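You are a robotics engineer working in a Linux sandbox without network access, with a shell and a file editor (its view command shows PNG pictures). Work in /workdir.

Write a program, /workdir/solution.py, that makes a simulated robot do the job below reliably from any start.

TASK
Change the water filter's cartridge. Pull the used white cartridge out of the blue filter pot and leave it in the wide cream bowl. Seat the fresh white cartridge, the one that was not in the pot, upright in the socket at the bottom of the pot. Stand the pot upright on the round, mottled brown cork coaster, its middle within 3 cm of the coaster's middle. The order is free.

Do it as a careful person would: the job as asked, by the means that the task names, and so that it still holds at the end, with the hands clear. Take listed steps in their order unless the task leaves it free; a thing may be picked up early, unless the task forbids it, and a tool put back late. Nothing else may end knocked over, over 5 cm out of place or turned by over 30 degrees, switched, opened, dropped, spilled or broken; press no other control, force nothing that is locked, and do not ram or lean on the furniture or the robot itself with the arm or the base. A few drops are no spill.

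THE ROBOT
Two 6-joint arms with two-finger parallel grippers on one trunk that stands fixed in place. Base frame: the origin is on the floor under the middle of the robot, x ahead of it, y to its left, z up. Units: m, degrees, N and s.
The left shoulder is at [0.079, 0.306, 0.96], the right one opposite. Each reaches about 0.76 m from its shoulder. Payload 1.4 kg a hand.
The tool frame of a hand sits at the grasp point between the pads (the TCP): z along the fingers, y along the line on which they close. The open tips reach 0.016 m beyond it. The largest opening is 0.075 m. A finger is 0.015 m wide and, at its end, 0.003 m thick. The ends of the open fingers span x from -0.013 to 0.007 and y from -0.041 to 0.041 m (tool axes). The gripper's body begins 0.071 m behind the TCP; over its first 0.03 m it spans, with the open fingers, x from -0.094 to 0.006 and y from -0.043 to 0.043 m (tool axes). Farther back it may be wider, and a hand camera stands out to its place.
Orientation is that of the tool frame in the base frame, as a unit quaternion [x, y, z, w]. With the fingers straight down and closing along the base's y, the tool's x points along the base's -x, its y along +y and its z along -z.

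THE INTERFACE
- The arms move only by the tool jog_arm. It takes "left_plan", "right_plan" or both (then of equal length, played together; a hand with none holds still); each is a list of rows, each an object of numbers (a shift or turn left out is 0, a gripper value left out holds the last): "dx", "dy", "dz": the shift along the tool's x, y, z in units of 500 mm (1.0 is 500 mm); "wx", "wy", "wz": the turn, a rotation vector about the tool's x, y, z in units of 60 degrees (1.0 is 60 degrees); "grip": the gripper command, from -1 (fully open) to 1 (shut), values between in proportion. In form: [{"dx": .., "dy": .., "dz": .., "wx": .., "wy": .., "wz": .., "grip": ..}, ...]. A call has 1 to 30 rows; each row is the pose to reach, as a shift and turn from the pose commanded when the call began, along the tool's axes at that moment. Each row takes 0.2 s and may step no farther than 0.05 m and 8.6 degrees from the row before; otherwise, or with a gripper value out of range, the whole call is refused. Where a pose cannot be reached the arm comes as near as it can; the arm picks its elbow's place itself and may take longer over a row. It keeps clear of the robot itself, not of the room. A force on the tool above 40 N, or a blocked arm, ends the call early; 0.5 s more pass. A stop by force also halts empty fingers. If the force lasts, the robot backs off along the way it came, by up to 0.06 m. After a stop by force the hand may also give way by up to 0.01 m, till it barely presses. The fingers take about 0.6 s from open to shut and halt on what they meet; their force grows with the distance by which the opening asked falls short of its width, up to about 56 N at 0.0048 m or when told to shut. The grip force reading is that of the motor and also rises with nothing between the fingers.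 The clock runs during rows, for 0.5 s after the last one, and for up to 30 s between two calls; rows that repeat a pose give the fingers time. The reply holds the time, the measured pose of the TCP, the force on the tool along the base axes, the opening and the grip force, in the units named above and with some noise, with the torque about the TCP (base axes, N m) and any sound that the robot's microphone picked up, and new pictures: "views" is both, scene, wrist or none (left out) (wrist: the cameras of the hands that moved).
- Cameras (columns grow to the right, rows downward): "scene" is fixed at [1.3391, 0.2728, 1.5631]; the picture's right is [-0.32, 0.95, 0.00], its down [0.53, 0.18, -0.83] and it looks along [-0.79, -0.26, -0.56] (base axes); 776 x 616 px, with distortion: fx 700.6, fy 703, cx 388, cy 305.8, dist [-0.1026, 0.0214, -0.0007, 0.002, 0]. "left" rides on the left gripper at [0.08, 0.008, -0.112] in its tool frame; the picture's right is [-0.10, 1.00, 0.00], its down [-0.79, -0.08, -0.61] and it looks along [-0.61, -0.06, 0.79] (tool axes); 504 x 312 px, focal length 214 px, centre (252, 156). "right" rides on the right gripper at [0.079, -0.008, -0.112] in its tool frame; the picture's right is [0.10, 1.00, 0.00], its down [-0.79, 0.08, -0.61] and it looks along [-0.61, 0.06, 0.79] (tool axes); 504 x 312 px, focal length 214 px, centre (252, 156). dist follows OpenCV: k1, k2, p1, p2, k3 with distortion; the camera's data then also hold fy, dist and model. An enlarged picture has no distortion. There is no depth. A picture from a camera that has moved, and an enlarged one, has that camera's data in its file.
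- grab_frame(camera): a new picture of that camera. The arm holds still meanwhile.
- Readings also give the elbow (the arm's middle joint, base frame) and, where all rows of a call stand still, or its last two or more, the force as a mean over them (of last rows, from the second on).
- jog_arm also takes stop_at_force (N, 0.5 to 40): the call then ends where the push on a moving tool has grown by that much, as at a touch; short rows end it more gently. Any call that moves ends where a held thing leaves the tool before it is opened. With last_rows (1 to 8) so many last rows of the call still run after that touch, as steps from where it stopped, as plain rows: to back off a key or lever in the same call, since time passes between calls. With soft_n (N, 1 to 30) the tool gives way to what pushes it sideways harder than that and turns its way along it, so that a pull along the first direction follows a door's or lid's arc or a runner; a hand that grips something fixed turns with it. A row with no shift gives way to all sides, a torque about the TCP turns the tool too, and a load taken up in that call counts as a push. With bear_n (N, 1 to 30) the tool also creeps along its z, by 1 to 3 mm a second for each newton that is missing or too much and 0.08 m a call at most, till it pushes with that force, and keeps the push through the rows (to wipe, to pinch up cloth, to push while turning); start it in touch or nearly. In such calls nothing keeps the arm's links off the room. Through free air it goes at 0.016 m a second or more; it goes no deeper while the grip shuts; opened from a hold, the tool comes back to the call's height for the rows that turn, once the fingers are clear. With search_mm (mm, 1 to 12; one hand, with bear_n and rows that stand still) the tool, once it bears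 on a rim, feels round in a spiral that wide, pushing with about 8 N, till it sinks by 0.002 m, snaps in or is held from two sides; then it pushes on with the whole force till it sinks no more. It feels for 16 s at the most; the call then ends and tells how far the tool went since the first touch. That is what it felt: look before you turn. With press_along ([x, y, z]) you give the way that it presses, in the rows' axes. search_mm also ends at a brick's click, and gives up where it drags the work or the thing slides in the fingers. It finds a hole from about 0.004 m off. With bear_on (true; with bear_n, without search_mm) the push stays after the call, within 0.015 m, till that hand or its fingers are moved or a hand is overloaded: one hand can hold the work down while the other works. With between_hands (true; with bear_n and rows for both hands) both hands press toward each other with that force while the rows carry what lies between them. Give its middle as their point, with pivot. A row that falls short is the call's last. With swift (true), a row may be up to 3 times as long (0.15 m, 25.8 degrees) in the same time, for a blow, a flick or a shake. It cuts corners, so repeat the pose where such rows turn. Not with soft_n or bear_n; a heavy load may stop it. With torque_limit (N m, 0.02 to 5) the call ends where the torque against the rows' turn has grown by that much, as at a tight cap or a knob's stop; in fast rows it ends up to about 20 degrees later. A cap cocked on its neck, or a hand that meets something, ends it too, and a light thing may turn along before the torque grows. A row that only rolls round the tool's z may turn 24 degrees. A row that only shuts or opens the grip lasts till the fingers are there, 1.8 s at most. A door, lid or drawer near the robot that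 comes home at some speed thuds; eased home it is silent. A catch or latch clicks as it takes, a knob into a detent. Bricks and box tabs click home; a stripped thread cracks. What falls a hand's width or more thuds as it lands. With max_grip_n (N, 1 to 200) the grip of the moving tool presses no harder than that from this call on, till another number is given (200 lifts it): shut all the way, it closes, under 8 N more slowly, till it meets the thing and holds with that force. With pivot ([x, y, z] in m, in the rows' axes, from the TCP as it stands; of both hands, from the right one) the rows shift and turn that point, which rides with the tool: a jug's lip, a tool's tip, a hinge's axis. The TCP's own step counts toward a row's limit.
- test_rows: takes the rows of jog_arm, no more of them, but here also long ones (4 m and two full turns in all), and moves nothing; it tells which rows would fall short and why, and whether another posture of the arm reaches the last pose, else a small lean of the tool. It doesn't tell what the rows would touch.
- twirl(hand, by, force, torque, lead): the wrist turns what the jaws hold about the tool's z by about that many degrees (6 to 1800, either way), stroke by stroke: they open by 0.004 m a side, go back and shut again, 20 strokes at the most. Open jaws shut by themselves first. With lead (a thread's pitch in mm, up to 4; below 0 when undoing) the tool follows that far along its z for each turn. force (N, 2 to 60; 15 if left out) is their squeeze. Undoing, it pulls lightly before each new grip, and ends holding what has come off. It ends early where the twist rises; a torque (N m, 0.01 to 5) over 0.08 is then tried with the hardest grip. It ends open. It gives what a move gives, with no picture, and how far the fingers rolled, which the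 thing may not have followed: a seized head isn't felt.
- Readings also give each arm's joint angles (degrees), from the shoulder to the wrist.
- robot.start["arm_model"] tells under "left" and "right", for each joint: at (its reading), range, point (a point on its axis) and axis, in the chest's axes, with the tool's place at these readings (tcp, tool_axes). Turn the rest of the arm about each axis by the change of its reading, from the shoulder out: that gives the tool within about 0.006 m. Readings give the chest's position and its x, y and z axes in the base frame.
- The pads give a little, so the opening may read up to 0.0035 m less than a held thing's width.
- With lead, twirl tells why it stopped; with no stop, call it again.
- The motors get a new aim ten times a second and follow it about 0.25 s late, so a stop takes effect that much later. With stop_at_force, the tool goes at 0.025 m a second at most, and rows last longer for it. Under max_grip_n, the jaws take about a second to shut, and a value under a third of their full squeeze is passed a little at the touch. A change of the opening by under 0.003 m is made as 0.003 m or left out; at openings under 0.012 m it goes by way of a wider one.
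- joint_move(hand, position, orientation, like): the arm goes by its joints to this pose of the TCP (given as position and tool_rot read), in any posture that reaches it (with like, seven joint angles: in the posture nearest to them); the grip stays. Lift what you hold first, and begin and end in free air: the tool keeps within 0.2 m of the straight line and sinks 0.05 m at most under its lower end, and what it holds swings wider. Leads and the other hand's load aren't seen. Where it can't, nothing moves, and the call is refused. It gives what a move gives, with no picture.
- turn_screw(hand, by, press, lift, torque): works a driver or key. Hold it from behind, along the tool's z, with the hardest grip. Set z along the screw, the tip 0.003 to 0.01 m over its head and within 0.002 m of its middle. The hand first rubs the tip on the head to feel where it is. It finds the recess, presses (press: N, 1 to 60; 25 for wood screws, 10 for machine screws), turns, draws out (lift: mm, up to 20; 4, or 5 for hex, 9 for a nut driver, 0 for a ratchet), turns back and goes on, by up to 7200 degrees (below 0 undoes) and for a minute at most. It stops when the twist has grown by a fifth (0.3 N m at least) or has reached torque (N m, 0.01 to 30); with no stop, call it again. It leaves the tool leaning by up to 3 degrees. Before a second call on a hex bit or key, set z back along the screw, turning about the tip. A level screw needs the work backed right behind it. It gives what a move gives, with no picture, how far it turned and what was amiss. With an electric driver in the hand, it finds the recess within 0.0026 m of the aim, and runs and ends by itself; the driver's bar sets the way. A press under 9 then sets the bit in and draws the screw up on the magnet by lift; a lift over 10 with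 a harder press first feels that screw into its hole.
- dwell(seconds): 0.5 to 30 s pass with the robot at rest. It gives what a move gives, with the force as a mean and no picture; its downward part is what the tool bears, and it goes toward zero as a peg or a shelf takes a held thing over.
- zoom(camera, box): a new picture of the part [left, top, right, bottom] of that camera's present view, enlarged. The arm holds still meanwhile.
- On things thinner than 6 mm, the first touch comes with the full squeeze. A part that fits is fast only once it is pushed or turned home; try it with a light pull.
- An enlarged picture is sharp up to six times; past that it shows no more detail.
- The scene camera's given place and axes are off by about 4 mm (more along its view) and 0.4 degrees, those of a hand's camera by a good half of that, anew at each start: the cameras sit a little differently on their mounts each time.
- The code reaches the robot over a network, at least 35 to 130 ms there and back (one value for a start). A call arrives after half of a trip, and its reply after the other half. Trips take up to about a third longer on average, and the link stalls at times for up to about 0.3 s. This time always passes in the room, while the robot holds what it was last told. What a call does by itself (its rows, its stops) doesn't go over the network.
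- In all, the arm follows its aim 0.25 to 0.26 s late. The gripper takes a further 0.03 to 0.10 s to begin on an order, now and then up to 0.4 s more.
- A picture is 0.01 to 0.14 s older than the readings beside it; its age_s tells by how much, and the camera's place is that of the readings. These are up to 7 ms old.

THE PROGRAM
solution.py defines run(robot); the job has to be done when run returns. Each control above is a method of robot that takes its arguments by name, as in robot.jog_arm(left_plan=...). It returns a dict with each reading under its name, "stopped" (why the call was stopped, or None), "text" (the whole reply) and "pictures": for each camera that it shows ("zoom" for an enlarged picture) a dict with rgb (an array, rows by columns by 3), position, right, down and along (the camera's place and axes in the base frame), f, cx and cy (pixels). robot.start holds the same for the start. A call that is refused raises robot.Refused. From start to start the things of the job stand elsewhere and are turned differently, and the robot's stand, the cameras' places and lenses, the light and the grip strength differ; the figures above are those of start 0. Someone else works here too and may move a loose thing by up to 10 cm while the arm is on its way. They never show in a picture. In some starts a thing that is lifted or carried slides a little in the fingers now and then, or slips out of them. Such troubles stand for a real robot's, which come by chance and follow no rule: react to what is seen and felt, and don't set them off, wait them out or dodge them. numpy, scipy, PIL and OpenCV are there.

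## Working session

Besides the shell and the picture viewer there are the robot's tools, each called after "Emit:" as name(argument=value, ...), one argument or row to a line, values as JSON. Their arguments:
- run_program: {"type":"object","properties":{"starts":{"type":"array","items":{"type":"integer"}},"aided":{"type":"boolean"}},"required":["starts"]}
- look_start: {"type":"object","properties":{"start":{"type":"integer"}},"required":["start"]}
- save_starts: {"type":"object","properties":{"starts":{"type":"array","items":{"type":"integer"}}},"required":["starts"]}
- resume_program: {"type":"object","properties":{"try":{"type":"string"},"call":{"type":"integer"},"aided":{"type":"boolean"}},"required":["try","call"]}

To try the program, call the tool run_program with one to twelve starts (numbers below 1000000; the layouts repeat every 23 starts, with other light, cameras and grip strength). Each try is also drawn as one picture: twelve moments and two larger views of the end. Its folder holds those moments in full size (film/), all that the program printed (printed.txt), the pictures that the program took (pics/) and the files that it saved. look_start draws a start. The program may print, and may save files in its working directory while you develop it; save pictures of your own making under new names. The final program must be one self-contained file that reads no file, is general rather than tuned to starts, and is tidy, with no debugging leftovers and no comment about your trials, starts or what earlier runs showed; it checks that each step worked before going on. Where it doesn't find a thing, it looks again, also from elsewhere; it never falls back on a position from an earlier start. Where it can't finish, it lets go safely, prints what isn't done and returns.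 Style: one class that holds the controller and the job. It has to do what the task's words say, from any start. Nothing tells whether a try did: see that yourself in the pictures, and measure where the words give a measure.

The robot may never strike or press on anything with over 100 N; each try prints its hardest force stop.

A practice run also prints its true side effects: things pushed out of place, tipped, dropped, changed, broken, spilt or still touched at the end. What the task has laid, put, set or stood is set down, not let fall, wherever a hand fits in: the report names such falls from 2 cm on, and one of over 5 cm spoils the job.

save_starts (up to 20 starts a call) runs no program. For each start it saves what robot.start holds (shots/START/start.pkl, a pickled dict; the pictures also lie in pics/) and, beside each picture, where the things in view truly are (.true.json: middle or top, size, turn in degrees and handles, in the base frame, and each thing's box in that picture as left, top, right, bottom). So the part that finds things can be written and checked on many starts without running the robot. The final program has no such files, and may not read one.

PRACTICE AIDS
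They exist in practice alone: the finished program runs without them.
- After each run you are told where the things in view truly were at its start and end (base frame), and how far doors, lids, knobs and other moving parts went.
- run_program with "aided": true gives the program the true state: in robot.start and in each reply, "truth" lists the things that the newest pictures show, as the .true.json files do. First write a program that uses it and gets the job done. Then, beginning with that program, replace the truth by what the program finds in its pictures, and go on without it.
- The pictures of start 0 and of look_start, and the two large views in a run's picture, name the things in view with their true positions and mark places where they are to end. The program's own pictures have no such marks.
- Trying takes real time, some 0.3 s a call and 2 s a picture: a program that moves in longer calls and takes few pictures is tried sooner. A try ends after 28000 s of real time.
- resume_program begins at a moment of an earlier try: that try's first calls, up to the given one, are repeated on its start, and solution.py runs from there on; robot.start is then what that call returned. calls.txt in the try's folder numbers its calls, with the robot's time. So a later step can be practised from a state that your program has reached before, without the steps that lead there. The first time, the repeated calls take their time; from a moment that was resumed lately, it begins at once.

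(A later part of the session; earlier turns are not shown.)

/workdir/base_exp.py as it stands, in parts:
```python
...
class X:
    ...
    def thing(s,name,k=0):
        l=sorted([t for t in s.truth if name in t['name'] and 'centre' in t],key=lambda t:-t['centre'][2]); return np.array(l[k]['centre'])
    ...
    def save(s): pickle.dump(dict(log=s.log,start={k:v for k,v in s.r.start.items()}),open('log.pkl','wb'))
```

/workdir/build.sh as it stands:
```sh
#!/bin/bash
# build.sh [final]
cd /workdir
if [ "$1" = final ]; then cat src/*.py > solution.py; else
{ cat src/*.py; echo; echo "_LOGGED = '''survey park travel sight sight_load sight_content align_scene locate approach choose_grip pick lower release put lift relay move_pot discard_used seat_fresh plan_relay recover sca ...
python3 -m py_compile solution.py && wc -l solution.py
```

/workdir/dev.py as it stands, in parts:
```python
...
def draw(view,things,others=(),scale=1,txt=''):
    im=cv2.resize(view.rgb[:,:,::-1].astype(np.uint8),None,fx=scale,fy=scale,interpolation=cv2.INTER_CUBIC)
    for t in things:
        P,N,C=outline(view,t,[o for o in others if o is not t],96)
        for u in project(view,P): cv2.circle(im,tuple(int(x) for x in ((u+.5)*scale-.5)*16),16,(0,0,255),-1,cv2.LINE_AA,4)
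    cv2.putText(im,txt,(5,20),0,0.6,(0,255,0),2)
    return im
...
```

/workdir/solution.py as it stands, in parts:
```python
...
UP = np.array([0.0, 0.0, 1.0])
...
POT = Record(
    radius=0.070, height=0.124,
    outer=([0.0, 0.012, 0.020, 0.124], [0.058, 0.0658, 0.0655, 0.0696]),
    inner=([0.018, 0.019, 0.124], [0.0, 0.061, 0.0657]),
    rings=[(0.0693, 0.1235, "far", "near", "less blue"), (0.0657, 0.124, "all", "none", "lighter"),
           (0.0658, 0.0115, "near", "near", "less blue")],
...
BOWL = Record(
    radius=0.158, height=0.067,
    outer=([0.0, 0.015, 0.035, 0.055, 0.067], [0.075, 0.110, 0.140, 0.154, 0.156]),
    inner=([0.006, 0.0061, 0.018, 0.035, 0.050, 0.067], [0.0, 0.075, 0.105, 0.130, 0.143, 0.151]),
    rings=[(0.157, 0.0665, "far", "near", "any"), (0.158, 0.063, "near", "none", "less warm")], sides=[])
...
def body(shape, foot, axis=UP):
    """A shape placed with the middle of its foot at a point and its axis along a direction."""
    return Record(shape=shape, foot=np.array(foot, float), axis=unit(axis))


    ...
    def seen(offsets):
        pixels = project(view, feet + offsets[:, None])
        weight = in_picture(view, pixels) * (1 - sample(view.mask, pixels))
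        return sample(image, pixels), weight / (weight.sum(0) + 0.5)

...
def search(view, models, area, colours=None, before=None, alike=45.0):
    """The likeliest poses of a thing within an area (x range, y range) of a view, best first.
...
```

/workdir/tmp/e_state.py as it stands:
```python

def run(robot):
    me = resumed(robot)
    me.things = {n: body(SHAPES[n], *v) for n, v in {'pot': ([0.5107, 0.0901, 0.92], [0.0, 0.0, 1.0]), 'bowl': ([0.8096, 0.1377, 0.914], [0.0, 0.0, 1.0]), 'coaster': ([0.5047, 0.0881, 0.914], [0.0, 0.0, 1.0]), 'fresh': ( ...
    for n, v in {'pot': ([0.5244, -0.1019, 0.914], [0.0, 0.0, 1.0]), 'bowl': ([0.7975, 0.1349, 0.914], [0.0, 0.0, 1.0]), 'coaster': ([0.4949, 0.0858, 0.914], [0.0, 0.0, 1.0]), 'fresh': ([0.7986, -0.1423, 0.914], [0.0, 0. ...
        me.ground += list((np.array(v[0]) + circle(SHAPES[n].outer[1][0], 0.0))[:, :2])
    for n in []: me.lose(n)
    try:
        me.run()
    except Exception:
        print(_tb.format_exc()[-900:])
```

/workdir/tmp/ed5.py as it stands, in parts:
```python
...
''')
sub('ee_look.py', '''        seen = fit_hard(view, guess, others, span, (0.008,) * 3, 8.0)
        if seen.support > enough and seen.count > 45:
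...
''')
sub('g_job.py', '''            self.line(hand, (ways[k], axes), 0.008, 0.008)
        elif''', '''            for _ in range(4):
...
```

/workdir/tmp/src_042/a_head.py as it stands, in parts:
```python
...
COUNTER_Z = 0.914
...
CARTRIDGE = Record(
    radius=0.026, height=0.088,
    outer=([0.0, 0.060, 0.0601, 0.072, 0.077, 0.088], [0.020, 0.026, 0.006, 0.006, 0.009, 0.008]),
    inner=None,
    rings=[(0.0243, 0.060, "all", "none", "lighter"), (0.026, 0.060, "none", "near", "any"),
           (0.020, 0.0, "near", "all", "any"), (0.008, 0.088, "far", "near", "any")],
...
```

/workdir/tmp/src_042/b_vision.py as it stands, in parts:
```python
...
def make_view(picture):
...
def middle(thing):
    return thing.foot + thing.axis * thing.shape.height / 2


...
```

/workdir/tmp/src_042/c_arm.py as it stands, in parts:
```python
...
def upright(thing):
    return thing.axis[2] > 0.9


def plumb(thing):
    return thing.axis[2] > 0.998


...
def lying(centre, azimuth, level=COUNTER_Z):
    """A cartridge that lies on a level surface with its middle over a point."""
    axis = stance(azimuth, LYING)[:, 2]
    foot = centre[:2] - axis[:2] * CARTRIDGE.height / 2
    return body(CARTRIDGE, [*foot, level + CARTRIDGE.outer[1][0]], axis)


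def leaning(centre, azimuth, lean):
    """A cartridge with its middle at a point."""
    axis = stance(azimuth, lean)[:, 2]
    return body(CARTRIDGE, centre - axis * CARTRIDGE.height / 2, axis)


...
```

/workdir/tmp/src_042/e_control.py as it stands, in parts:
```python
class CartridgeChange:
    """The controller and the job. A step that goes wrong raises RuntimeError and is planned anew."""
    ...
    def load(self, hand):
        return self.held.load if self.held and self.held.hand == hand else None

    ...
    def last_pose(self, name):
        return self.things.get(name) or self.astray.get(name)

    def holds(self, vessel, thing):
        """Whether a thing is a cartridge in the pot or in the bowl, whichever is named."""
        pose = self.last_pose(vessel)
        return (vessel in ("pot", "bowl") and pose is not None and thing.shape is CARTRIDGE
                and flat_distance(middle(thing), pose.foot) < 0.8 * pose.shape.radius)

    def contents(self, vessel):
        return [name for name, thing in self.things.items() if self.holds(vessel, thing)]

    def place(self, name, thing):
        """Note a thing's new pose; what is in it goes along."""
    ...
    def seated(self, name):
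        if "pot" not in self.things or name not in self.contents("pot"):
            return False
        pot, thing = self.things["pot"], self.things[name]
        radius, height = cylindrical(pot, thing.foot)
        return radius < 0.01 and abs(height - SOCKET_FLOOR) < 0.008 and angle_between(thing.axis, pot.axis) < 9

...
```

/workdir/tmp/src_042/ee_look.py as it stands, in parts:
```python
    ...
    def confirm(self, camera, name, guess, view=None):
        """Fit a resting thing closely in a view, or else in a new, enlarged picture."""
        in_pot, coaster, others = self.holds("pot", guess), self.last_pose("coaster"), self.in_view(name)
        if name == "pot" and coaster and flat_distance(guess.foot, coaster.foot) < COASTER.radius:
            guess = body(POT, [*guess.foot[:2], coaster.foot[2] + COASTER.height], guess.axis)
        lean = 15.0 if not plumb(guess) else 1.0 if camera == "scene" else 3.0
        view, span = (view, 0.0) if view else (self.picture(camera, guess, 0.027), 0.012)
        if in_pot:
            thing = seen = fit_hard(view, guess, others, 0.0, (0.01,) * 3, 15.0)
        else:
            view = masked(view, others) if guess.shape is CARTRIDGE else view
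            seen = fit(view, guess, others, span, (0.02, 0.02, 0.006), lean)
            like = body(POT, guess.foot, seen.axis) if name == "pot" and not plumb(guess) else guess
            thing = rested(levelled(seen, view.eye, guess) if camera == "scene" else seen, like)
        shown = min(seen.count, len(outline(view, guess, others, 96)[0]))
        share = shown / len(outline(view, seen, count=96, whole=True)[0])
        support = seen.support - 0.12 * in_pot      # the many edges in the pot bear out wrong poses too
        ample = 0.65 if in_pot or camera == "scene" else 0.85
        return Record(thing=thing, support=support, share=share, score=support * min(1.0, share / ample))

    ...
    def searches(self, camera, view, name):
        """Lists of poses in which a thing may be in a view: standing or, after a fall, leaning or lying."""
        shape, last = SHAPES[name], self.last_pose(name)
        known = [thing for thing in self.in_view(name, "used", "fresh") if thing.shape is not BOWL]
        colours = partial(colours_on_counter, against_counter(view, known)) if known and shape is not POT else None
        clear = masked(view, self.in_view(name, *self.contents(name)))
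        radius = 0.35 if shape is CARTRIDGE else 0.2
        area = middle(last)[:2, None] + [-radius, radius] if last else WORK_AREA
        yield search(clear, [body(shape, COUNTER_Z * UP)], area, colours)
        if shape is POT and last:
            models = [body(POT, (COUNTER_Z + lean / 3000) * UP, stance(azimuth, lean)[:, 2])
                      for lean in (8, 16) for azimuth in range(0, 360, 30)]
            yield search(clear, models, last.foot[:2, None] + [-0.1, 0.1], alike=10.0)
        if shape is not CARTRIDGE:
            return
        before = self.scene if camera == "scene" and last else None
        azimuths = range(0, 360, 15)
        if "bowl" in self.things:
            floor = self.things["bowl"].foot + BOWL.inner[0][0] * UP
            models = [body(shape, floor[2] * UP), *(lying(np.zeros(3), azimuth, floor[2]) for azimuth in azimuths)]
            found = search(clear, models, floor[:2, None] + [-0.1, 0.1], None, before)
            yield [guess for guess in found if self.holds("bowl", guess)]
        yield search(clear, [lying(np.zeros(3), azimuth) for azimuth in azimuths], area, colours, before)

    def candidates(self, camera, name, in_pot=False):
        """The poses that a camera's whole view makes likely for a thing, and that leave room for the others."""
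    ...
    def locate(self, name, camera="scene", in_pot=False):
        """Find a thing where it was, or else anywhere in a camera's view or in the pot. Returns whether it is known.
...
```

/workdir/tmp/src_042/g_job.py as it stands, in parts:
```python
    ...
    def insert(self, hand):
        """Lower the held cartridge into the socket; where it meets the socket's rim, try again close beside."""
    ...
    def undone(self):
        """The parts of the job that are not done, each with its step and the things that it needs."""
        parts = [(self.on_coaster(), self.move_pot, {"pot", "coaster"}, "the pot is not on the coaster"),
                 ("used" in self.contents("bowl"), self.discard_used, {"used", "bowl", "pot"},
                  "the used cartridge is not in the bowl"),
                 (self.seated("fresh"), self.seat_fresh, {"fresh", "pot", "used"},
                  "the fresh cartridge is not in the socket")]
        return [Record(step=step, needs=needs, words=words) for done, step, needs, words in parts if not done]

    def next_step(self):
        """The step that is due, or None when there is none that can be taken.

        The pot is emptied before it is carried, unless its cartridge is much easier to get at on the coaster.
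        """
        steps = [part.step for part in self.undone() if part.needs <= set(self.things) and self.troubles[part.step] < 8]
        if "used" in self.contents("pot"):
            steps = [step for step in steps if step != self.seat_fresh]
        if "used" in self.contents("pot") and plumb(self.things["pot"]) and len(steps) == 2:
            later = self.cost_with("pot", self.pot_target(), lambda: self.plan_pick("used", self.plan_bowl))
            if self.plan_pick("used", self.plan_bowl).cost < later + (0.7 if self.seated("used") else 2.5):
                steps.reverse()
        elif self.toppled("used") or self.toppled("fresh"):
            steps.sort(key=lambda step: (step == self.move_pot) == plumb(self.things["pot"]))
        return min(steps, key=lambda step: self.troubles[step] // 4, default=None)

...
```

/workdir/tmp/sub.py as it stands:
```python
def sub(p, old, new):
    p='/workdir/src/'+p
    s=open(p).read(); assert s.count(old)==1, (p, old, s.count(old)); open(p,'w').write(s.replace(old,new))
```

```bash
cd /workdir && python3 -c "
from PIL import Image
import glob
fs=['077_zoom','080_zoom','081_zoom','101_zoom','102_zoom','103_zoom','105_zoom','106_zoom','108_zoom','109_zoom','110_zoom','111_zoom']
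W=Image.new('RGB',(4*330,3*270))
for i,f in enumerate(fs):
    im=Image.open(f'runs/042_start105/pics/{f}.png').convert('RGB'); im.thumbnail((330,270)); W.paste(im,((i%4)*330,(i//4)*270))
W.save('tmp/m105.png')
"; sed -n 55,90p runs/042_start105/calls.txt | tr '\n' ';'; grep -n "def " src/b_vision.py src/e_control.py | cut -c1-140
```

```text
55 72.7 s zoom;56 75.4 s jog_arm;57 76.3 s jog_arm;58 78.1 s jog_arm;59 79.5 s jog_arm;60 81.6 s jog_arm;61 83.4 s jog_arm;62 86.7 s jog_arm;63 86.8 s zoom;64 92.9 s jog_arm;65 93.0 s zoom;66 93.2 s zoom;67 95.8 s jog_arm;68 98.0 s jog_arm;69 100.1 s jog_arm;70 102.3 s jog_arm;71 104.5 s jog_arm;72 105.7 s jog_arm;73 106.9 s jog_arm;74 109.0 s jog_arm;75 110.6 s jog_arm;76 112.6 s jog_arm;77 115.0 s jog_arm;78 116.7 s jog_arm;79 118.9 s jog_arm;80 122.9 s jog_arm;81 123.1 s zoom;82 123.3 s zoom;83 123.5 s zoom;84 123.6 s grab_frame;85 123.8 s zoom;86 124.0 s zoom;87 124.2 s grab_frame;88 126.6 s zoom;89 126.8 s zoom;90 127.0 s zoom;src/b_vision.py:5:def unit(v):
src/b_vision.py:10:def turn(rotvec):
src/b_vision.py:14:def rotvec(matrix):
src/b_vision.py:18:def nearest_rotation(matrix):
src/b_vision.py:23:def angle_between(a, b):
src/b_vision.py:27:def turn_onto(a, b):
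src/b_vision.py:32:def heading(azimuth):
src/b_vision.py:37:def flat_distance(a, b):
src/b_vision.py:41:def body(shape, foot, axis=UP):
src/b_vision.py:46:def cylindrical(thing, points):
src/b_vision.py:53:def inside(thing, points, shrink=0.0):
src/b_vision.py:65:def make_view(picture):
src/b_vision.py:75:def project(view, points):
src/b_vision.py:88:def pixels_per_metre(view, point):
src/b_vision.py:92:def in_picture(view, pixels, margin=2):
src/b_vision.py:96:def sample(image, pixels):
src/b_vision.py:104:def tones(view, blur):
src/b_vision.py:110:def edge_strength(view, blur, pixels, normals, cues):
src/b_vision.py:131:def outline(view, thing, others=(), count=48, whole=False):
src/b_vision.py:172:def in_sight(eye, points, things):
src/b_vision.py:182:def visible(view, points, things):
src/b_vision.py:188:def middle(thing):
src/b_vision.py:192:def shares(view, thing, points):
src/b_vision.py:199:def slide_to_edges(view, thing, others, span):
src/b_vision.py:222:def fit(view, guess, others, span, shift_spread, lean_spread, start=None):
src/b_vision.py:264:def fit_hard(view, guess, others, span, shift_spread, lean_spread):
src/e_control.py:6:    def __init__(self, robot):
src/e_control.py:32:    def read_pose(self, hand):
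src/e_control.py:36:    def with_droop(self, hand, position, axes, sign=1):
src/e_control.py:42:    def pose(self, hand):
src/e_control.py:45:    def width(self, hand):
src/e_control.py:48:    def load(self, hand):
src/e_control.py:51:    def carried(self):
src/e_control.py:55:    def others(self, *names):
src/e_control.py:62:    def in_view(self, *names):
src/e_control.py:67:    def last_pose(self, name):
src/e_control.py:70:    def holds(self, vessel, thing):
src/e_control.py:76:    def contents(self, vessel):
src/e_control.py:79:    def place(self, name, thing):
src/e_control.py:88:    def lose(self, name):
src/e_control.py:92:    def on_coaster(self):
src/e_control.py:96:    def seated(self, name):
src/e_control.py:103:    def toppled(self, name):
src/e_control.py:106:    def nearest_first(self, point):
src/e_control.py:111:    def clearance(self, hand, pose, things, opening, load=None, hollow=False):
src/e_control.py:122:    def slack(self, hand, pose):
src/e_control.py:126:    def reach_cost(self, hand, pose):
src/e_control.py:132:    def pose_cost(self, hand, poses, things, opening, load=None, hollow=False):
src/e_control.py:141:    def hiding_cost(self, hand, pose, name):
src/e_control.py:146:    def variety(self, count):
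src/e_control.py:152:    def send(self, hand, rows, aim):
src/e_control.py:168:    def follow(self, hand, path, step, relax=False):
src/e_control.py:191:    def miss(self, hand, goal):
src/e_control.py:197:    def line(self, hand, goal, step=0.015, within=0.004, tries=4):
src/e_control.py:204:    def shift(self, hand, offset, step=0.012):
src/e_control.py:208:    def swivel(self, hand, point, within=0.002):
src/e_control.py:219:    def routes(self, hand, start, goal, level):
src/e_control.py:241:    def travel(self, hand, goal, step=0.03):
src/e_control.py:265:    def set_opening(self, hand, opening):
src/e_control.py:269:    def park(self, hand, elsewhere=False):
```

View /workdir/tmp/m105.png

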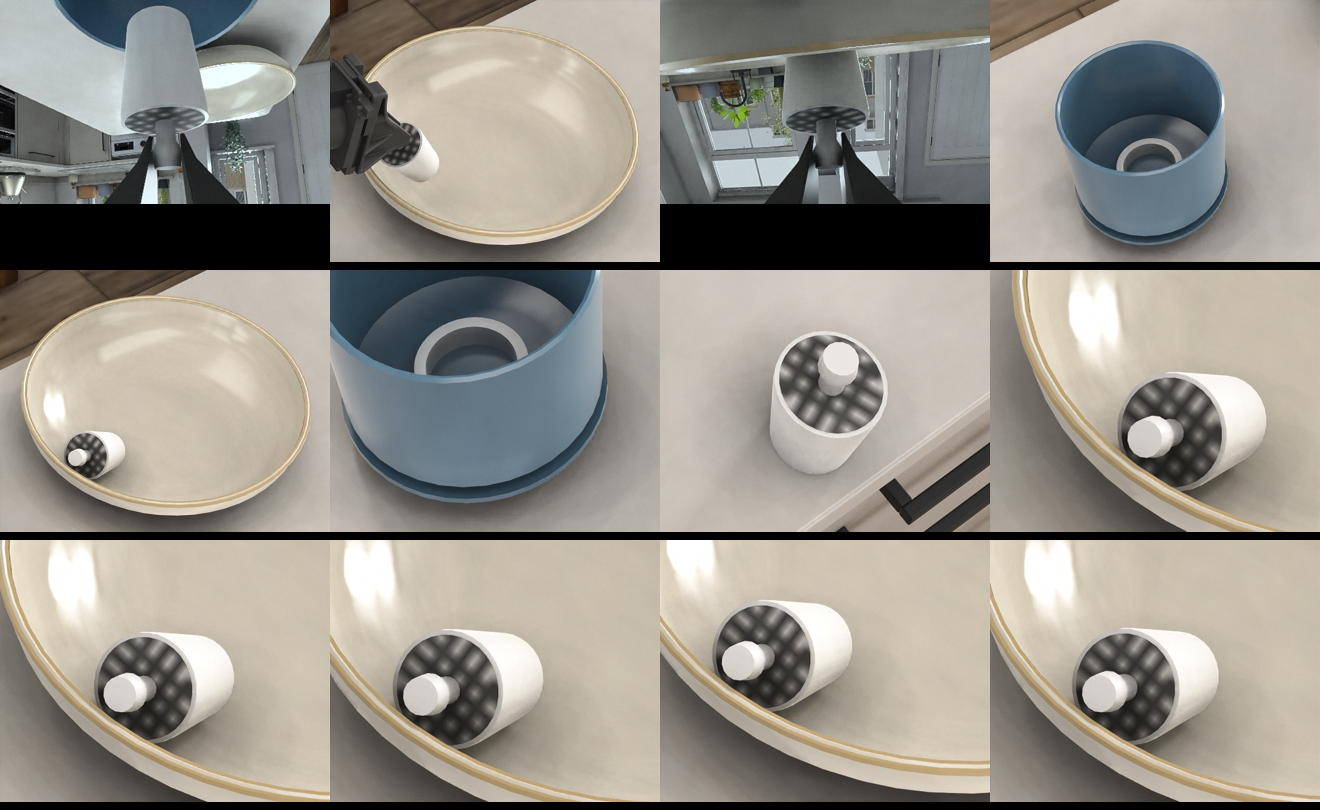

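```bash
cd /workdir && sed -n 186,290p src/b_vision.py; sed -n 1,108p src/e_control.py; grep -n -A14 "^def rested\|^def levelled\|^def leaning\|^def lying\|^def upright\|^def plumb\|^def surface_points\|^def masked\|^def gap\|^def foot_azimuth\|^def stance" src/c_arm.py | grep -v "^[0-9]*-$" | cut -d- -f2- | head -130
```

```text
def middle(thing):
    return thing.foot + thing.axis * thing.shape.height / 2


def shares(view, thing, points):
    """The share that each point has in the length of a thing's outline in the picture."""
    pixels, near = project(view, points), 0.2 * thing.shape.radius * pixels_per_metre(view, middle(thing))
    weights = 1 / (np.linalg.norm(pixels[:, None] - pixels, axis=-1) < near).sum(1)
    return weights / weights.sum()


def slide_to_edges(view, thing, others, span):
    """Shift a thing across and along the line of sight, up to span, to where its outline fits best."""
    scale = pixels_per_metre(view, middle(thing))
    step = max(1.5, span * scale / 16)
    ticks = np.arange(-16, 17) * step
    ticks = ticks[np.abs(ticks) <= span * scale + 1]
    shifts = np.stack(np.meshgrid(ticks, ticks), -1).reshape(-1, 2)
    sight = middle(thing) - view.eye
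    best = (-1.0, thing)
    for depth in (0.0, -0.4 * span, 0.4 * span):
        trial = body(thing.shape, thing.foot + depth * unit(sight), thing.axis)
        points, normals, cues = outline(view, trial, others)
        if len(points) < 8:
            continue
        pixels = project(view, points)[:, None] + shifts
        scores = shares(view, trial, points) @ edge_strength(view, round(0.7 * step, 0), pixels, normals, cues)
        scores *= 1 - 0.1 * (shifts ** 2).sum(1) / (span * scale) ** 2
        k = np.argmax(scores)
        if scores[k] > best[0]:
            best = (scores[k], body(thing.shape, trial.foot + shifts[k] / scale @ view.axes[:2], thing.axis))
    return best[1]


def fit(view, guess, others, span, shift_spread, lean_spread, start=None):
    """Fit a thing's pose to the edges of a picture, near a guess that is trusted as the spreads say.

    The result also tells the share of its outline that the picture bears out (support)
    and the number of outline points in view (count).
    """
    thing = start or (slide_to_edges(view, guess, others, span) if span else guess)
    scale = pixels_per_metre(view, middle(thing))
    prior = 1 / np.r_[shift_spread, [np.radians(lean_spread)] * 3] ** 2
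    fine = max(0.35, 0.0002 * scale)
    support, count = 0.0, 0
    for width in (0.006, 0.004, 0.003, 0.002, 0.0015, 0.0015):
        width = max(2.5, width * scale * max(1.0, thing.shape.radius / 0.06))
        points, normals, cues = outline(view, thing, others, 96)
        count = len(points)
        if count < 12:
            support = 0.0
            break
        pixels = project(view, points)
        offsets = np.linspace(-width, width, 41)
        strength = edge_strength(view, max(0.7, round(width / 6)),
                                 pixels[:, None] + offsets[:, None] * normals[:, None], normals, cues)
        peak = np.argmax(strength * (1 - 0.3 * (offsets / width) ** 2), axis=1)
        top = strength[np.arange(count), peak]
        crest = np.maximum(strength - 0.85 * top[:, None], 0) * (np.abs(np.arange(41) - peak[:, None]) < 9) + 1e-9
        found = (crest * offsets).sum(1) / crest.sum(1)
        weight = np.clip((top - 0.08) / 0.3, 0, 1)
        shifting = np.stack([((project(view, points + 1e-4 * e) - pixels) * normals).sum(1) / 1e-4
                             for e in np.eye(3)], 1)
        slope = np.hstack([shifting, np.cross(points - middle(thing), shifting)])
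        so_far = np.r_[middle(thing) - middle(guess), np.cross(guess.axis, thing.axis)]
        change = np.zeros(6)
        for tolerance in (width, width / 2, width / 4, width / 4):
            w = weight / (1 + ((found - slope @ change) / tolerance) ** 2) ** 2 / (4 * fine) ** 2
            change = np.linalg.solve(slope.T @ (slope * w[:, None]) + np.diag(prior),
                                     slope.T @ (w * found) - prior * so_far)
        axis = turn(change[3:]) @ thing.axis
        thing = body(thing.shape, middle(thing) + change[:3] - axis * thing.shape.height / 2, axis)
        support = float(shares(view, thing, points) @ ((top > 0.15) & (np.abs(found - slope @ change) < width / 2.5)))
    return Record(**vars(body(thing.shape, thing.foot, thing.axis)), support=support, count=count)


def fit_hard(view, guess, others, span, shift_spread, lean_spread):
    """Fit a thing, and while its outline is not well borne out, start anew from poses round the best one so far."""
    best = fit(view, guess, others, span, shift_spread, lean_spread)
    for step in (0.16, 0.08):
        centre, axis = middle(best), best.axis
        starts = [(centre + sign * 0.1 * step * unit(centre - view.eye), axis) for sign in (-1, 1)]
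        starts += [(centre, turn(sign * step * pivot) @ axis) for sign in (-1, 1) for pivot in view.axes[:2]]
        for centre, axis in starts if best.support < 0.9 and best.count > 20 else ():
            start = body(guess.shape, centre - axis * guess.shape.height / 2, axis)
            best = max(best, fit(view, guess, others, 0.0, shift_spread, lean_spread, start), key=lambda s: s.support)
    return best


class CartridgeChange:
    """The controller and the job. A step that goes wrong raises RuntimeError and is planned anew."""

    def __init__(self, robot):
        self.robot = robot
        self.reading = robot.start
        self.scene = make_view(robot.start["pictures"]["scene"])
        self.scene_shift = np.zeros(3)
        self.arms, self.lenses = {}, {}
        for hand in HANDS:
            position, axes = self.read_pose(hand)
            lens = make_view(robot.start["pictures"][hand])
            self.arms[hand] = make_arm(robot.start["arm_model"][hand], np.array(robot.start["chest position"]),
                                       lens, position, axes)
            lens.eye, lens.axes = (lens.eye - position) @ axes, lens.axes @ axes
            mask_balls(lens, *fingers(self.arms[hand], GRIP_OPENING))
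            self.lenses[hand] = lens
        self.aims = {hand: self.read_pose(hand) for hand in HANDS}
        # How far each hand truly hangs below its reading, and how it is turned about its outward and left axes.
        self.droop = {hand: Record(drop=0.005, twist=np.radians([0.0, 1.0, 0.0])) for hand in HANDS}
        self.things = {}      # where things were last seen or left
        self.astray = {}      # where things were before they went missing
        self.ground = []      # points of the counter that things have stood on
        self.held = None
        self.troubles = Counter()
        self.chance = np.random.default_rng(0)

    # ------------------------------------------------------------ what is known

    def read_pose(self, hand):
        return (np.array(self.reading[hand + "_position"]),
                Rotation.from_quat(self.reading[hand + "_tool_rot"]).as_matrix())

    def with_droop(self, hand, position, axes, sign=1):
        """The true pose for a read one; with sign -1 the reverse."""
        droop = self.droop[hand]
        twist = stance(azimuth_of(self.arms[hand], position)) @ droop.twist
        return position - sign * droop.drop * UP, turn(sign * twist) @ axes

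    def pose(self, hand):
        return self.with_droop(hand, *self.read_pose(hand))

    def width(self, hand):
        return self.reading[hand + "_width"]

    def load(self, hand):
        return self.held.load if self.held and self.held.hand == hand else None

    def carried(self):
        """The held thing in the base frame."""
        return moved(self.held.load, *self.pose(self.held.hand))

    def others(self, *names):
        """All things that lie about, but for the named ones."""
        names += (self.held.name,) if self.held else ()
        if "pot" in names:
            names += tuple(self.contents("pot"))
        return [thing for name, thing in self.things.items() if name not in names]

    def in_view(self, *names):
        """The things that could hide the named ones."""
        things = {**self.things, **({self.held.name: self.carried()} if self.held else {})}
        return [thing for name, thing in things.items() if name not in names]

    def last_pose(self, name):
        return self.things.get(name) or self.astray.get(name)

    def holds(self, vessel, thing):
        """Whether a thing is a cartridge in the pot or in the bowl, whichever is named."""
        pose = self.last_pose(vessel)
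        return (vessel in ("pot", "bowl") and pose is not None and thing.shape is CARTRIDGE
                and flat_distance(middle(thing), pose.foot) < 0.8 * pose.shape.radius)

    def contents(self, vessel):
        return [name for name, thing in self.things.items() if self.holds(vessel, thing)]

    def place(self, name, thing):
        """Note a thing's new pose; what is in it goes along."""
        for content in self.contents(name):
            before, inner = self.last_pose(name), self.things[content]
            tip = turn_onto(before.axis, thing.axis)
            self.things[content] = moved(inner, thing.foot - tip @ before.foot, tip)
        self.things[name] = body(thing.shape, thing.foot, thing.axis)
        self.astray.pop(name, None)

    def lose(self, name):
        if name in self.things:
            self.astray[name] = self.things.pop(name)

    def on_coaster(self):
        return ("pot" in self.things and "coaster" in self.things
                and flat_distance(self.things["pot"].foot, self.things["coaster"].foot) < 0.018)

    def seated(self, name):
        if "pot" not in self.things or name not in self.contents("pot"):
            return False
        pot, thing = self.things["pot"], self.things[name]
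        radius, height = cylindrical(pot, thing.foot)
        return radius < 0.01 and abs(height - SOCKET_FLOOR) < 0.008 and angle_between(thing.axis, pot.axis) < 9

    def toppled(self, name):
        return name in self.contents("pot") and not self.seated(name)

    def nearest_first(self, point):
        return sorted(HANDS, key=lambda hand: flat_distance(self.arms[hand].base, point))

78:def stance(azimuth, lean=0.0, spin=0.0):
    """A thing's forward, left and up axes: facing an azimuth, its foot swung forward by lean, then spun."""
    angles = np.stack(np.broadcast_arrays(azimuth, -np.asarray(lean), spin), -1)
    return Rotation.from_euler("ZYZ", angles, degrees=True).as_matrix()
84:def upright(thing):
    return thing.axis[2] > 0.9
88:def plumb(thing):
    return thing.axis[2] > 0.998
92:def foot_azimuth(thing):
    """The direction in which the foot of a leaning or lying thing points."""
    return np.degrees(np.arctan2(-thing.axis[1], -thing.axis[0]))
97:def lying(centre, azimuth, level=COUNTER_Z):
    """A cartridge that lies on a level surface with its middle over a point."""
    axis = stance(azimuth, LYING)[:, 2]
    foot = centre[:2] - axis[:2] * CARTRIDGE.height / 2
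    return body(CARTRIDGE, [*foot, level + CARTRIDGE.outer[1][0]], axis)
104:def leaning(centre, azimuth, lean):
    """A cartridge with its middle at a point."""
    axis = stance(azimuth, lean)[:, 2]
    return body(CARTRIDGE, centre - axis * CARTRIDGE.height / 2, axis)
110:def rested(seen, like):
    """A measured thing, put right so that it stands, leans or lies as another does, on the same surface."""
    if upright(like):
        return body(like.shape, [*seen.foot[:2], like.foot[2]], UP if plumb(like) else like.axis)
    return lying(middle(seen), foot_azimuth(seen), like.foot[2] - CARTRIDGE.outer[1][0])
117:def levelled(thing, eye, like):
    """A thing moved along the line of sight from an eye, till its middle is as high as that of another."""
    sight = middle(thing) - eye
    return body(thing.shape, thing.foot + sight * (middle(like) - middle(thing))[2] / sight[2], thing.axis)
def moved(thing, position, axes):
    """A thing given in a tool's frame, in the base frame."""
    return body(thing.shape, position + axes @ thing.foot, axes @ thing.axis)
def in_tool_frame(thing, position, axes):
    return body(thing.shape, (thing.foot - position) @ axes, thing.axis @ axes)
-
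236:def gap(thing, points, hollow=False):
    """Distance of points from a thing, below zero inside it. A pot counts as filled unless hollow."""
    radius, height = cylindrical(thing, points)
    shape = thing.shape
    if shape is BOWL:
        depth = height - np.interp(radius, shape.inner[1][1:], shape.inner[0][1:])
        near_rim = np.hypot(radius - 0.154, height - 0.063) - 0.005
        return np.where(radius < 0.154, np.minimum(0.8 * depth, near_rim),
                        np.where(height < 0.063, radius - shape.radius, near_rim))
    beside, above = radius - shape.radius, np.abs(height - shape.height / 2) - shape.height / 2
    if hollow and shape is POT:
        beside = np.maximum(beside, np.interp(height, *shape.inner) - radius)
    return np.where(np.maximum(beside, above) > 0, np.hypot(np.maximum(beside, 0), np.maximum(above, 0)),
                    np.maximum(beside, above))
-
252:def surface_points(thing):
    """Points round a thing at each height of its profile."""
    first = unit(np.cross(thing.axis, [0.3, 0.9, 0.1]))
    angles = np.linspace(0, 2 * np.pi, 12, endpoint=False)
    ring = np.outer(np.cos(angles), first) + np.outer(np.sin(angles), np.cross(thing.axis, first))
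    return np.vstack([thing.foot + height * thing.axis + radius * ring for height, radius in zip(*thing.shape.outer)])
def mask_balls(view, centres, radii):
    """Mark the parts of a view that balls hide."""
    for centre, radius in zip(centres, radii):
        if (centre - view.eye) @ view.axes[2] > 0.05:
            pixel = tuple(int(c) for c in np.clip(project(view, centre), -9999, 9999))
            cv2.circle(view.mask, pixel, int(radius * pixels_per_metre(view, centre)) + 1, 1.0, -1)
-
268:def masked(view, things, window=None):
    """A view in which the pot and cartridges among things, and all outside a window of points, count as hidden."""
    def cover(points):
        corners = np.clip(project(view, points), -9999, 9999).astype(np.int32)
        return cv2.fillConvexPoly(np.zeros_like(view.mask), cv2.convexHull(corners), 1.0)
    parts = [view.mask] if window is None else [view.mask, 1 - cover(window)]
    for thing in things:
        if thing.shape in (POT, CARTRIDGE):
            points = surface_points(thing)
            parts.append(cover(points + 0.007 * unit(points - middle(thing))))
    return Record(**{**vars(view), "mask": np.max(parts, axis=0)})
```

```bash
cd /workdir && cat t4.py; cat tmp/mkstate.py; cat debug.py; cat runs/042_start105/pics/108_zoom.json; cat runs/042_start105/pics/107_scene.json
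```

```text
from dev import *
import sys,time
for i in range(int(sys.argv[1]),int(sys.argv[2])):
    s=start(i); T=truth(i); t0=time.time()
    c=CartridgeChange(Record(start=s,grab_frame=lambda camera:s))
    o=f'{i:2d}'; bad=False
    for n in ('pot','bowl','coaster','fresh'):
        g=next(c.candidates('scene',n),None)
        e=flat_distance(g.foot,T[n].foot)*1e3 if g and n in T else -1
        if g: c.place(n,g)
        bad|=e>26 or e<0; o+=f' | {n[:4]} {e:3.0f}'
    if bad or i%20==0: print(o,'%.1fs'%(time.time()-t0),flush=True)
"""mkstate.py run call [lost names...] : experiment that goes on with the things known before that call"""
import sys, re, os
run, call, lost = sys.argv[1], int(sys.argv[2]), sys.argv[3:]
known = {}; block = False; ground = None
for l in open(f'runs/{run}/log.txt'):
    m = re.match(r"\s*#(\d+) ", l)
    if m and int(m[1]) > call: break
    m = re.search(r"known (\w+) <\[(.*?)\] \[(.*?)\]>", l)
    if m:
        if not block and known and ground is None: ground = dict(known)
        known[m[1]] = ([float(x) for x in m[2].split()], [float(x) for x in m[3].split()])
    block = bool(m)
open('tmp/e_state.py', 'w').write(f'''
def run(robot):
    me = resumed(robot)
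    me.things = {{n: body(SHAPES[n], *v) for n, v in {known!r}.items()}}
    for n, v in {ground!r}.items():
        me.ground += list((np.array(v[0]) + circle(SHAPES[n].outer[1][0], 0.0))[:, :2])
    for n in {lost!r}: me.lose(n)
    try:
        me.run()
    except Exception:
        print(_tb.format_exc()[-900:])
''')
os.system(f'python3 mkexp.py {run} tmp/e_state.py {call} && ./build.sh tmp/exp.py')


# ================= development wrapper (not part of the final program)
import time as _time, traceback as _tb, pickle as _pickle
_file = open('log.txt', 'w')
_state = Record(truth={}, n=0, me=None, depth=0)
np.set_printoptions(precision=4, suppress=True, linewidth=200)


def _note_truth(reply):
    for t in reply.get("truth") or []:
        if isinstance(t, dict) and "centre" in t:
            if "drawer" not in t["name"]:
                key = t["name"] + "'" * sum(u["name"] == t["name"] for u in reply["truth"][:reply["truth"].index(t)])
                _state.truth[key] = t


class _Robot:
    def __init__(self, robot):
        self._r = robot
        self.start = robot.start
        self.Refused = robot.Refused
        self.calls = 0
        _note_truth(robot.start)

    def __getattr__(self, name):
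        f = getattr(self._r, name)
        def call(**k):
            self.calls += 1
            r = f(**k)
            _note_truth(r)
            _calls.append((name, k, {a: b for a, b in r.items() if a not in ("pictures", "text")}))
            if name in ("jog_arm", "dwell"):
                hs = [h for h in HANDS if h + "_plan" in k] or list(HANDS)
                extra = [x for x in r if "reach" in x or "sound" in x or "heard" in x]
                for h in hs:
                    _log(f"#{self.calls} {name} {h} n={len(k.get(h + '_plan', []))} t={r.get('t')} p={r[h + '_position']} F={r[h + '_contact_force']} w={r[h + '_width']} g={r[h + '_grip_force']}",
                         r["stopped"] or "", *[f"{x}: {r[x]}" for x in extra])
            return r
        return call


def _log(*a):
    _file.write("  " * _state.depth + " ".join(str(x) for x in a) + "\n"); _file.flush()


def _fmt(a):
    if isinstance(a, Record) and hasattr(a, "foot") and hasattr(a, "axis"):
        return f"<{a.foot} {a.axis}>"
    if isinstance(a, Record) and hasattr(a, "rgb"):
        return "view"
    if isinstance(a, Record):
        return "{" + ", ".join(f"{k}={_fmt(v)}" for k, v in vars(a).items()) + "}"
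    if isinstance(a, tuple) and len(a) == 2 and getattr(a[1], "shape", None) == (3, 3):
        return f"({a[0]} z={a[1][:, 2]})"
    if isinstance(a, np.ndarray) and a.size > 9:
        return "points"
    if callable(a):
        return getattr(a, "__name__", "f")
    if isinstance(a, float):
        return f"{a:.4f}"
    return str(a)


_fit = fit
def fit(view, guess, others=(), *a, **k):
    seen = _fit(view, guess, others, *a, **k)
    if a and a[0] == 0:
        return seen
    _state.n += 1
    name = [n for n, s in SHAPES.items() if s is guess.shape][0]
    _log(f"fit[{_state.n}] {name} d={(seen.foot - guess.foot) * 1000} lean={angle_between(seen.axis, guess.axis):.1f} sup={seen.support:.2f} n={seen.count}")
    im = np.ascontiguousarray(view.rgb[:, :, ::-1].astype(np.uint8))
    for t, col in ((guess, (0, 255, 255)), (seen, (0, 0, 255))):
        P = outline(view, t, others, 64)[0]
        for u in project(view, P):
            cv2.circle(im, tuple(int(x) for x in u * 16), 16, col, -1, cv2.LINE_AA, 4)
    cv2.putText(im, f"{_state.n} {name} {seen.support:.2f} {seen.count}", (5, 20), 0, 0.6, (0, 255, 0), 2)
    cv2.imwrite(f"fit_{_state.n:03d}.jpg", im)
    if DUMP:
        _pickle.dump((Record(**{**vars(view), "slopes": {}, "rgb": view.rgb.astype(np.uint8), "mask": view.mask.astype(np.uint8)}), name, vars(guess), [vars(o) for o in others], a, k), open(f"fit_{_state.n:03d}.pkl", "wb"))
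    return seen


def _wrap(name):
    f = getattr(CartridgeChange, name)
    def g(self, *a, **k):
        _state.me = self
        _log(f"> {name}", *map(_fmt, a))
        _state.depth += 1
        t0 = _time.process_time()
        try:
            r = f(self, *a, **k)
        except Exception as e:
            _state.depth -= 1
            _log(f"! {name}: {e!r}")
            raise
        _state.depth -= 1
        more = ""
        if name == "sight":
            d = self.droop[a[0]]
            more = f"drop={d.drop * 1000:.1f} twist={np.degrees(d.twist)} thing={_fmt(self.things[a[1]])}"
        if name in ("sight_load", "pick") and self.held:
            l = self.held.load
            more = f"load={_fmt(l)} knob={(l.foot + KNOB * l.axis) * 1000} world={_fmt(moved(l, *self.pose(self.held.hand)))}"
        if r is not None or more:
            _log(f"< {name}", _fmt(r), more, f"cpu={_time.process_time() - t0:.1f}")
        if name in ("survey",):
            for n, t in self.things.items():
                _log("   known", n, _fmt(t))
        if name in ("survey", "sight", "sight_load") and _state.truth:
            for n, t in _state.truth.items():
                if name == "survey" or t != _seen.get(n):
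                    _log("   truth", n, t["centre"], t.get("foot_top_z"), {k: v for k, v in t.items() if k in ("lean", "tilt", "up", "axis")})
                _seen[n] = t
        return r
    setattr(CartridgeChange, name, g)


_seen = {}
_calls = []
DUMP = True
for _n in _LOGGED:
    if hasattr(CartridgeChange, _n):
        _wrap(_n)


def run(robot):
    try:
        CartridgeChange(_Robot(robot)).run()
    except Exception:
        print(_tb.format_exc()[-600:]); _log(_tb.format_exc())
    _pickle.dump(({a: b for a, b in robot.start.items() if a != "text"}, _calls), open("calls.pkl", "wb"))


LIMIT = 900
_old_getattr = _Robot.__getattr__
def _limited(self, name):
    if self.calls > LIMIT:
        raise KeyError("call limit")
    return _old_getattr(self, name)
_Robot.__getattr__ = _limited
{"position": [0.2676, -0.3926, 1.9187], "right": [0.8322, -0.5545, 0.0], "down": [-0.4365, -0.655, -0.6168], "along": [0.342, 0.5133, -0.7871], "f": 6349.0, "cx": -149.8, "cy": 650.9, "age_s": 0.115}{"position": [0.2676, -0.3926, 1.9187], "right": [0.8322, -0.5545, 0.0], "down": [-0.4365, -0.655, -0.6168], "along": [0.342, 0.5133, -0.7871], "f": 679.9, "cx": 388.0, "cy": 305.8, "fy": 682.3, "dist": [-0.1026, 0.0214, -0.0007, 0.002, 0], "model": "radial", "age_s": 0.097}
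```

```bash
cd /workdir && cat > tmp/ed1.py <<'EOF'
import sys; sys.path.insert(0,'tmp')
from sub import sub
sub('c_arm.py', '''def foot_azimuth(thing):''', '''def leans(thing):
    """Whether a thing neither stands nor lies, as when something props it."""
    return not plumb(thing) and thing.axis[2] > 0.3


def foot_azimuth(thing):''')
sub('c_arm.py', '''    if upright(like):
        return body(like.shape, [*seen.foot[:2], like.foot[2]]''', '''    if plumb(like) or leans(like):
        return body(like.shape, [*seen.foot[:2], like.foot[2]]''')
sub('ee_look.py', '''            like = body(POT, guess.foot, seen.axis) if name == "pot" and not plumb(guess) else guess
''', '''            like = body(guess.shape, guess.foot, seen.axis) if leans(guess) else guess
''')
sub('ee_look.py', '''        if "bowl" in self.things:
            floor = self.things["bowl"].foot + BOWL.inner[0][0] * UP
            models = [body(shape, floor[2] * UP), *(lying(np.zeros(3), azimuth, floor[2]) for azimuth in azimuths)]
            found = search(clear, models, floor[:2, None] + [-0.1, 0.1], None, before)
            yield [guess for guess in found if self.holds("bowl", guess)]
        yield search(''', '''        if "bowl" in self.things:
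            floor = self.things["bowl"].foot + BOWL.inner[0][0] * UP
            on_floor = [body(shape, floor[2] * UP), *(lying(np.zeros(3), azimuth, floor[2]) for azimuth in azimuths)]
            on_wall = [leaning((floor[2] + 0.04) * UP, azimuth, lean) for lean in (20, 36, 52, 68) for azimuth in azimuths]
            for models, reach in ((on_floor, 0.1), (on_wall, 0.15)):
                found = search(clear, models, floor[:2, None] + [-reach, reach], None, before, alike=25.0)
                yield [guess for guess in found if self.holds("bowl", guess)]
        yield search(''')
sub('g_job.py', '''                 (self.seated("fresh"), self.seat_fresh, {"fresh", "pot", "used"},
                  "the fresh cartridge is not in the socket")]''', '''                 (self.seated("fresh"), self.seat_fresh, {"fresh", "pot"}, "the fresh cartridge is not in the socket")]''')
sub('g_job.py', '''        if "used" in self.contents("pot"):
            steps = [step for''', '''        if not self.last_pose("used") or self.holds("pot", self.last_pose("used")):
            steps = [step for''')
EOF
python3 tmp/ed1.py && ./build.sh final && awk 'length > 120' solution.py; cat dev.py | head -60; sed -n 150,166p src/e_control.py
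```

```text
1788 solution.py
            on_wall = [leaning((floor[2] + 0.04) * UP, azimuth, lean) for lean in (20, 36, 52, 68) for azimuth in azimuths]
import pickle,json,glob,copy
_src=''.join(open(_f).read() for _f in sorted(glob.glob('src/*.py')))
open('tmp/built.py','w').write(_src)
exec(compile(_src,'tmp/built.py','exec'))
from mont import mont
def draw(view,things,others=(),scale=1,txt=''):
    im=cv2.resize(view.rgb[:,:,::-1].astype(np.uint8),None,fx=scale,fy=scale,interpolation=cv2.INTER_CUBIC)
    for t in things:
        P,N,C=outline(view,t,[o for o in others if o is not t],96)
        for u in project(view,P): cv2.circle(im,tuple(int(x) for x in ((u+.5)*scale-.5)*16),16,(0,0,255),-1,cv2.LINE_AA,4)
    cv2.putText(im,txt,(5,20),0,0.6,(0,255,0),2)
    return im
def tbody(t):
    sh={'w':POT,'s':BOWL,'c':COASTER,'f':CARTRIDGE}[t['name'][0]]
    return body(sh,[*t['centre'][:2],t['foot_top_z'][0]])

def truth(i):
    T={}
    for t in json.load(open(f'shots/{i}/pics/000_scene.true.json'))['things']:
        if 'centre' not in t or t['name'][0] not in 'wscf': continue
        n={'w':'pot','s':'bowl','c':'coaster','f':'fresh'}[t['name'][0]]
        T['used' if n=='fresh' and t['centre'][2]>0.97 else n]=tbody(t)
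    return T
def start(i): return pickle.load(open(f'shots/{i}/start.pkl','rb'))
    # ------------------------------------------------------------ moving

    def send(self, hand, rows, aim):
        """Play rows that end at an aim; raises if they end early or the held thing is lost."""
        lead = self.aims[hand][0] - self.read_pose(hand)[0]
        self.reading = self.robot.jog_arm(**{hand + "_plan": rows})
        stopped, short = self.reading["stopped"], "out of reach" in self.reading["text"]
        position, axes = self.read_pose(hand)
        self.aims[hand] = (position, axes) if stopped else (position + lead, axes) if short else aim
        if self.load(hand) and self.width(hand) < 0.4 * self.held.width:
            name, thing, self.held = self.held.name, self.carried(), None
            self.place(name, body(thing.shape, [*thing.foot[:2], COUNTER_Z]))
            if thing.shape is CARTRIDGE:
                self.lose(name)
            raise RuntimeError(f"{TITLES[name]} slipped out of the fingers")
        if stopped or short:
            raise RuntimeError(stopped or f"the {hand} hand cannot reach that far")
```

```bash
cd /workdir && python3 - <<'EOF'
import sys; sys.path.insert(0,'tmp')
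from sub import sub
sub('ee_look.py','''            on_wall = [leaning((floor[2] + 0.04) * UP, azimuth, lean) for lean in (20, 36, 52, 68) for azimuth in azimuths]
''','''            on_wall = [leaning((floor[2] + 0.04) * UP, *way) for way in itertools.product(azimuths, (20, 36, 52, 68))]
''')
EOF
cat > t105.py <<'EOF'
from dev import *
import time
from PIL import Image
D='runs/042_start105/pics/'
def pic(n):
    d=json.load(open(D+n+'.json')); d['rgb']=np.array(Image.open(D+n+'.png').convert('RGB')); return d
s=start(13); s=dict(s); s['pictures']=dict(s['pictures']); s['pictures']['scene']=pic('000_scene')
class R:
    start=s
    def grab_frame(self,camera): return {'pictures':{'scene':pic('107_scene')}}
    def zoom(self,camera,box):
        cx,cy=(box[0]+box[2])/2,(box[1]+box[3])/2
        n='102_zoom' if box[2]-box[0]>130 else '108_zoom'
        return {'pictures':{'zoom':pic(n)}}
c=CartridgeChange(R())
import dev
dev.mask_balls=lambda *a:None
c.place('bowl',body(BOWL,[0.918,0.255,COUNTER_Z])); c.place('pot',body(POT,[0.523,0.223,COUNTER_Z+0.006])); c.place('fresh',body(CARTRIDGE,[0.659,-0.17,COUNTER_Z]))
print(c.locate('bowl'), c.things['bowl'].foot)
c.astray['used']=lying(np.array([0.83,0.245,0]),-5,0.925)
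t=time.process_time()
print(c.locate('used'), time.process_time()-t)
u=c.things.get('used')
if u: 
    print(middle(u),u.axis,c.contents('bowl'))
    for _ in range(2):
        r=c.confirm('scene','used',c.things['used']); print(r.support,r.share,middle(r.thing),r.thing.axis); c.place('used',r.thing)
    cv2.imwrite('tmp/o.png',draw(make_view(pic('108_zoom')),[c.things['used']]))
EOF
python3 t105.py
```

```text
True [0.92230419 0.2543939  0.914     ]
True 11.301447264
[0.81488849 0.24052489 0.95899193] [-0.75974905 -0.26726003  0.59275075] ['used']
0.9468329664060444 0.864321608040201 [0.81498168 0.24063121 0.9589902 ] [-0.75979748 -0.26720948  0.59271147]
0.9468329664060444 0.864321608040201 [0.81498268 0.24063258 0.95899012] [-0.75979856 -0.26721019  0.59270976]
```

View /workdir/runs/042_start106/film.png

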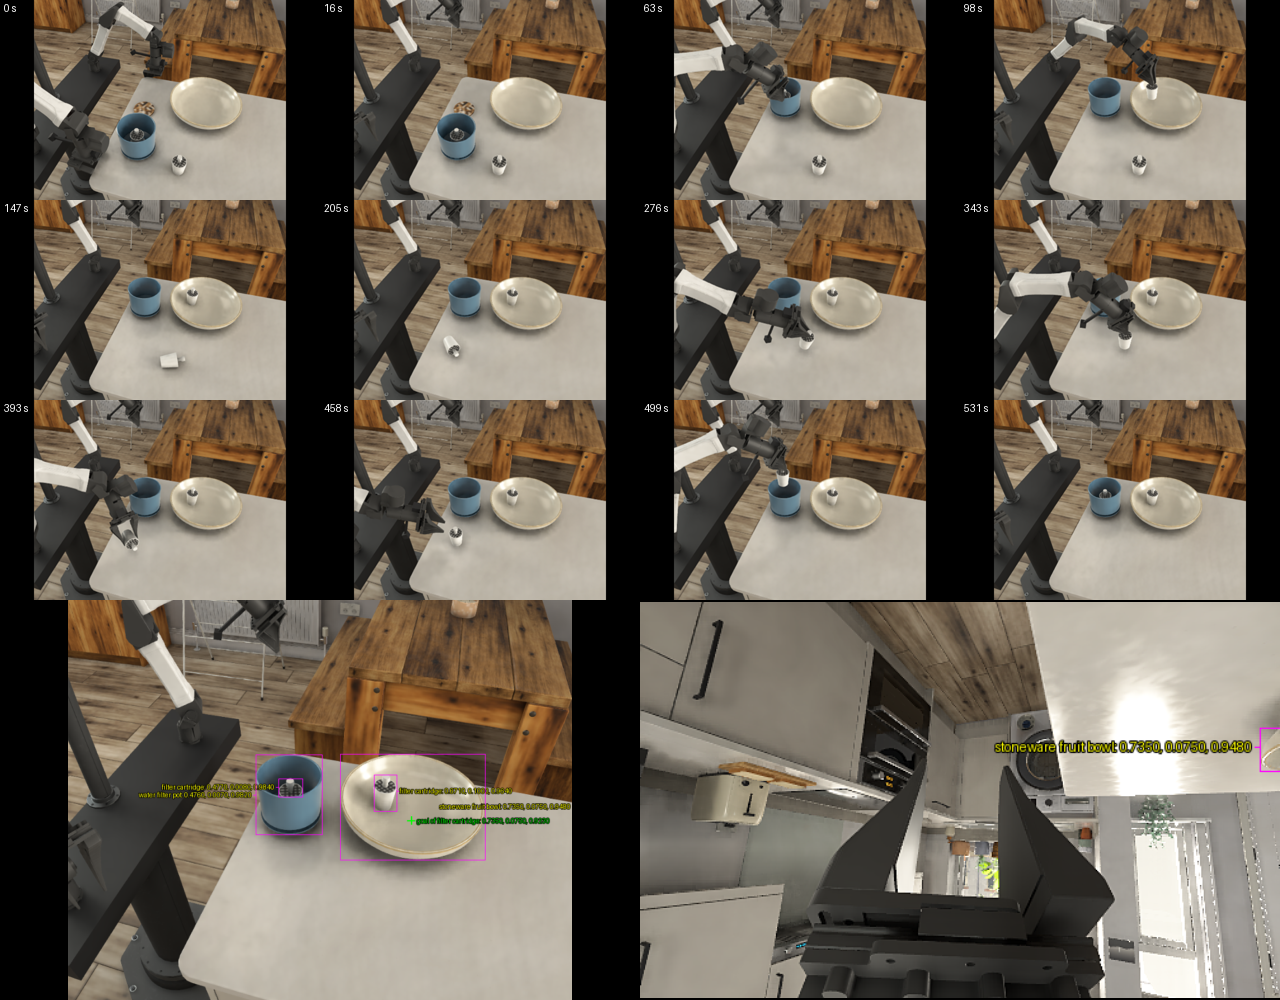

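```bash
cd /workdir && ./build.sh final && awk 'length > 120' solution.py; ls runs/042_start106/pics | grep png | tr '\n' ' ' | sed 's/.png//g'
```

```text
1788 solution.py
000_left 000_right 000_scene 001_scene 002_zoom 003_scene 004_zoom 005_scene 006_zoom 007_scene 008_zoom 014_zoom 015_zoom 017_zoom 018_zoom 022_zoom 023_zoom 025_zoom 035_zoom 039_zoom 040_zoom 066_zoom 067_zoom 068_zoom 069_scene 070_zoom 074_zoom 076_zoom 086_zoom 089_zoom 090_zoom 109_zoom 110_zoom 111_zoom 112_scene 113_zoom 114_zoom 117_zoom 120_zoom 128_zoom 132_zoom 133_zoom 134_zoom 135_scene 136_scene 137_zoom 139_zoom 143_zoom 146_zoom 152_zoom 154_zoom 169_zoom 170_zoom 171_zoom 172_scene 173_zoom 174_zoom 177_zoom 180_zoom 188_zoom 189_zoom 190_zoom 191_scene 192_scene 193_zoom 195_zoom 198_zoom 201_zoom 209_zoom 212_zoom 231_zoom 232_zoom 233_zoom 234_scene 235_zoom 236_zoom 239_zoom 241_zoom 253_zoom 254_zoom 255_zoom 256_scene 257_scene 258_zoom 259_zoom 262_zoom 264_zoom 271_zoom 274_zoom 275_zoom 276_zoom 277_scene 278_scene 279_zoom 280_zoom 284_zoom 286_zoom 293_zoom 297_zoom 310_zoom 311_zoom 312_zoom 313_scene 314_zoom 315_zoom 318_zoom 320_zoom 330_zoom 333_zoom 347_zoom 348_zoom 349_zoom 350_scene 351_zoom 352_zoom 354_zoom 356_zoom 357_zoom 358_zoom 359_scene 360_scene 361_zoom 362_zoom 364_zoom 366_zoom 375_zoom 378_zoom 379_zoom 382_zoom 385_zoom 387_zoom 404_zoom 406_zoom 407_zoom 408_zoom 409_scene 410_zoom 
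```

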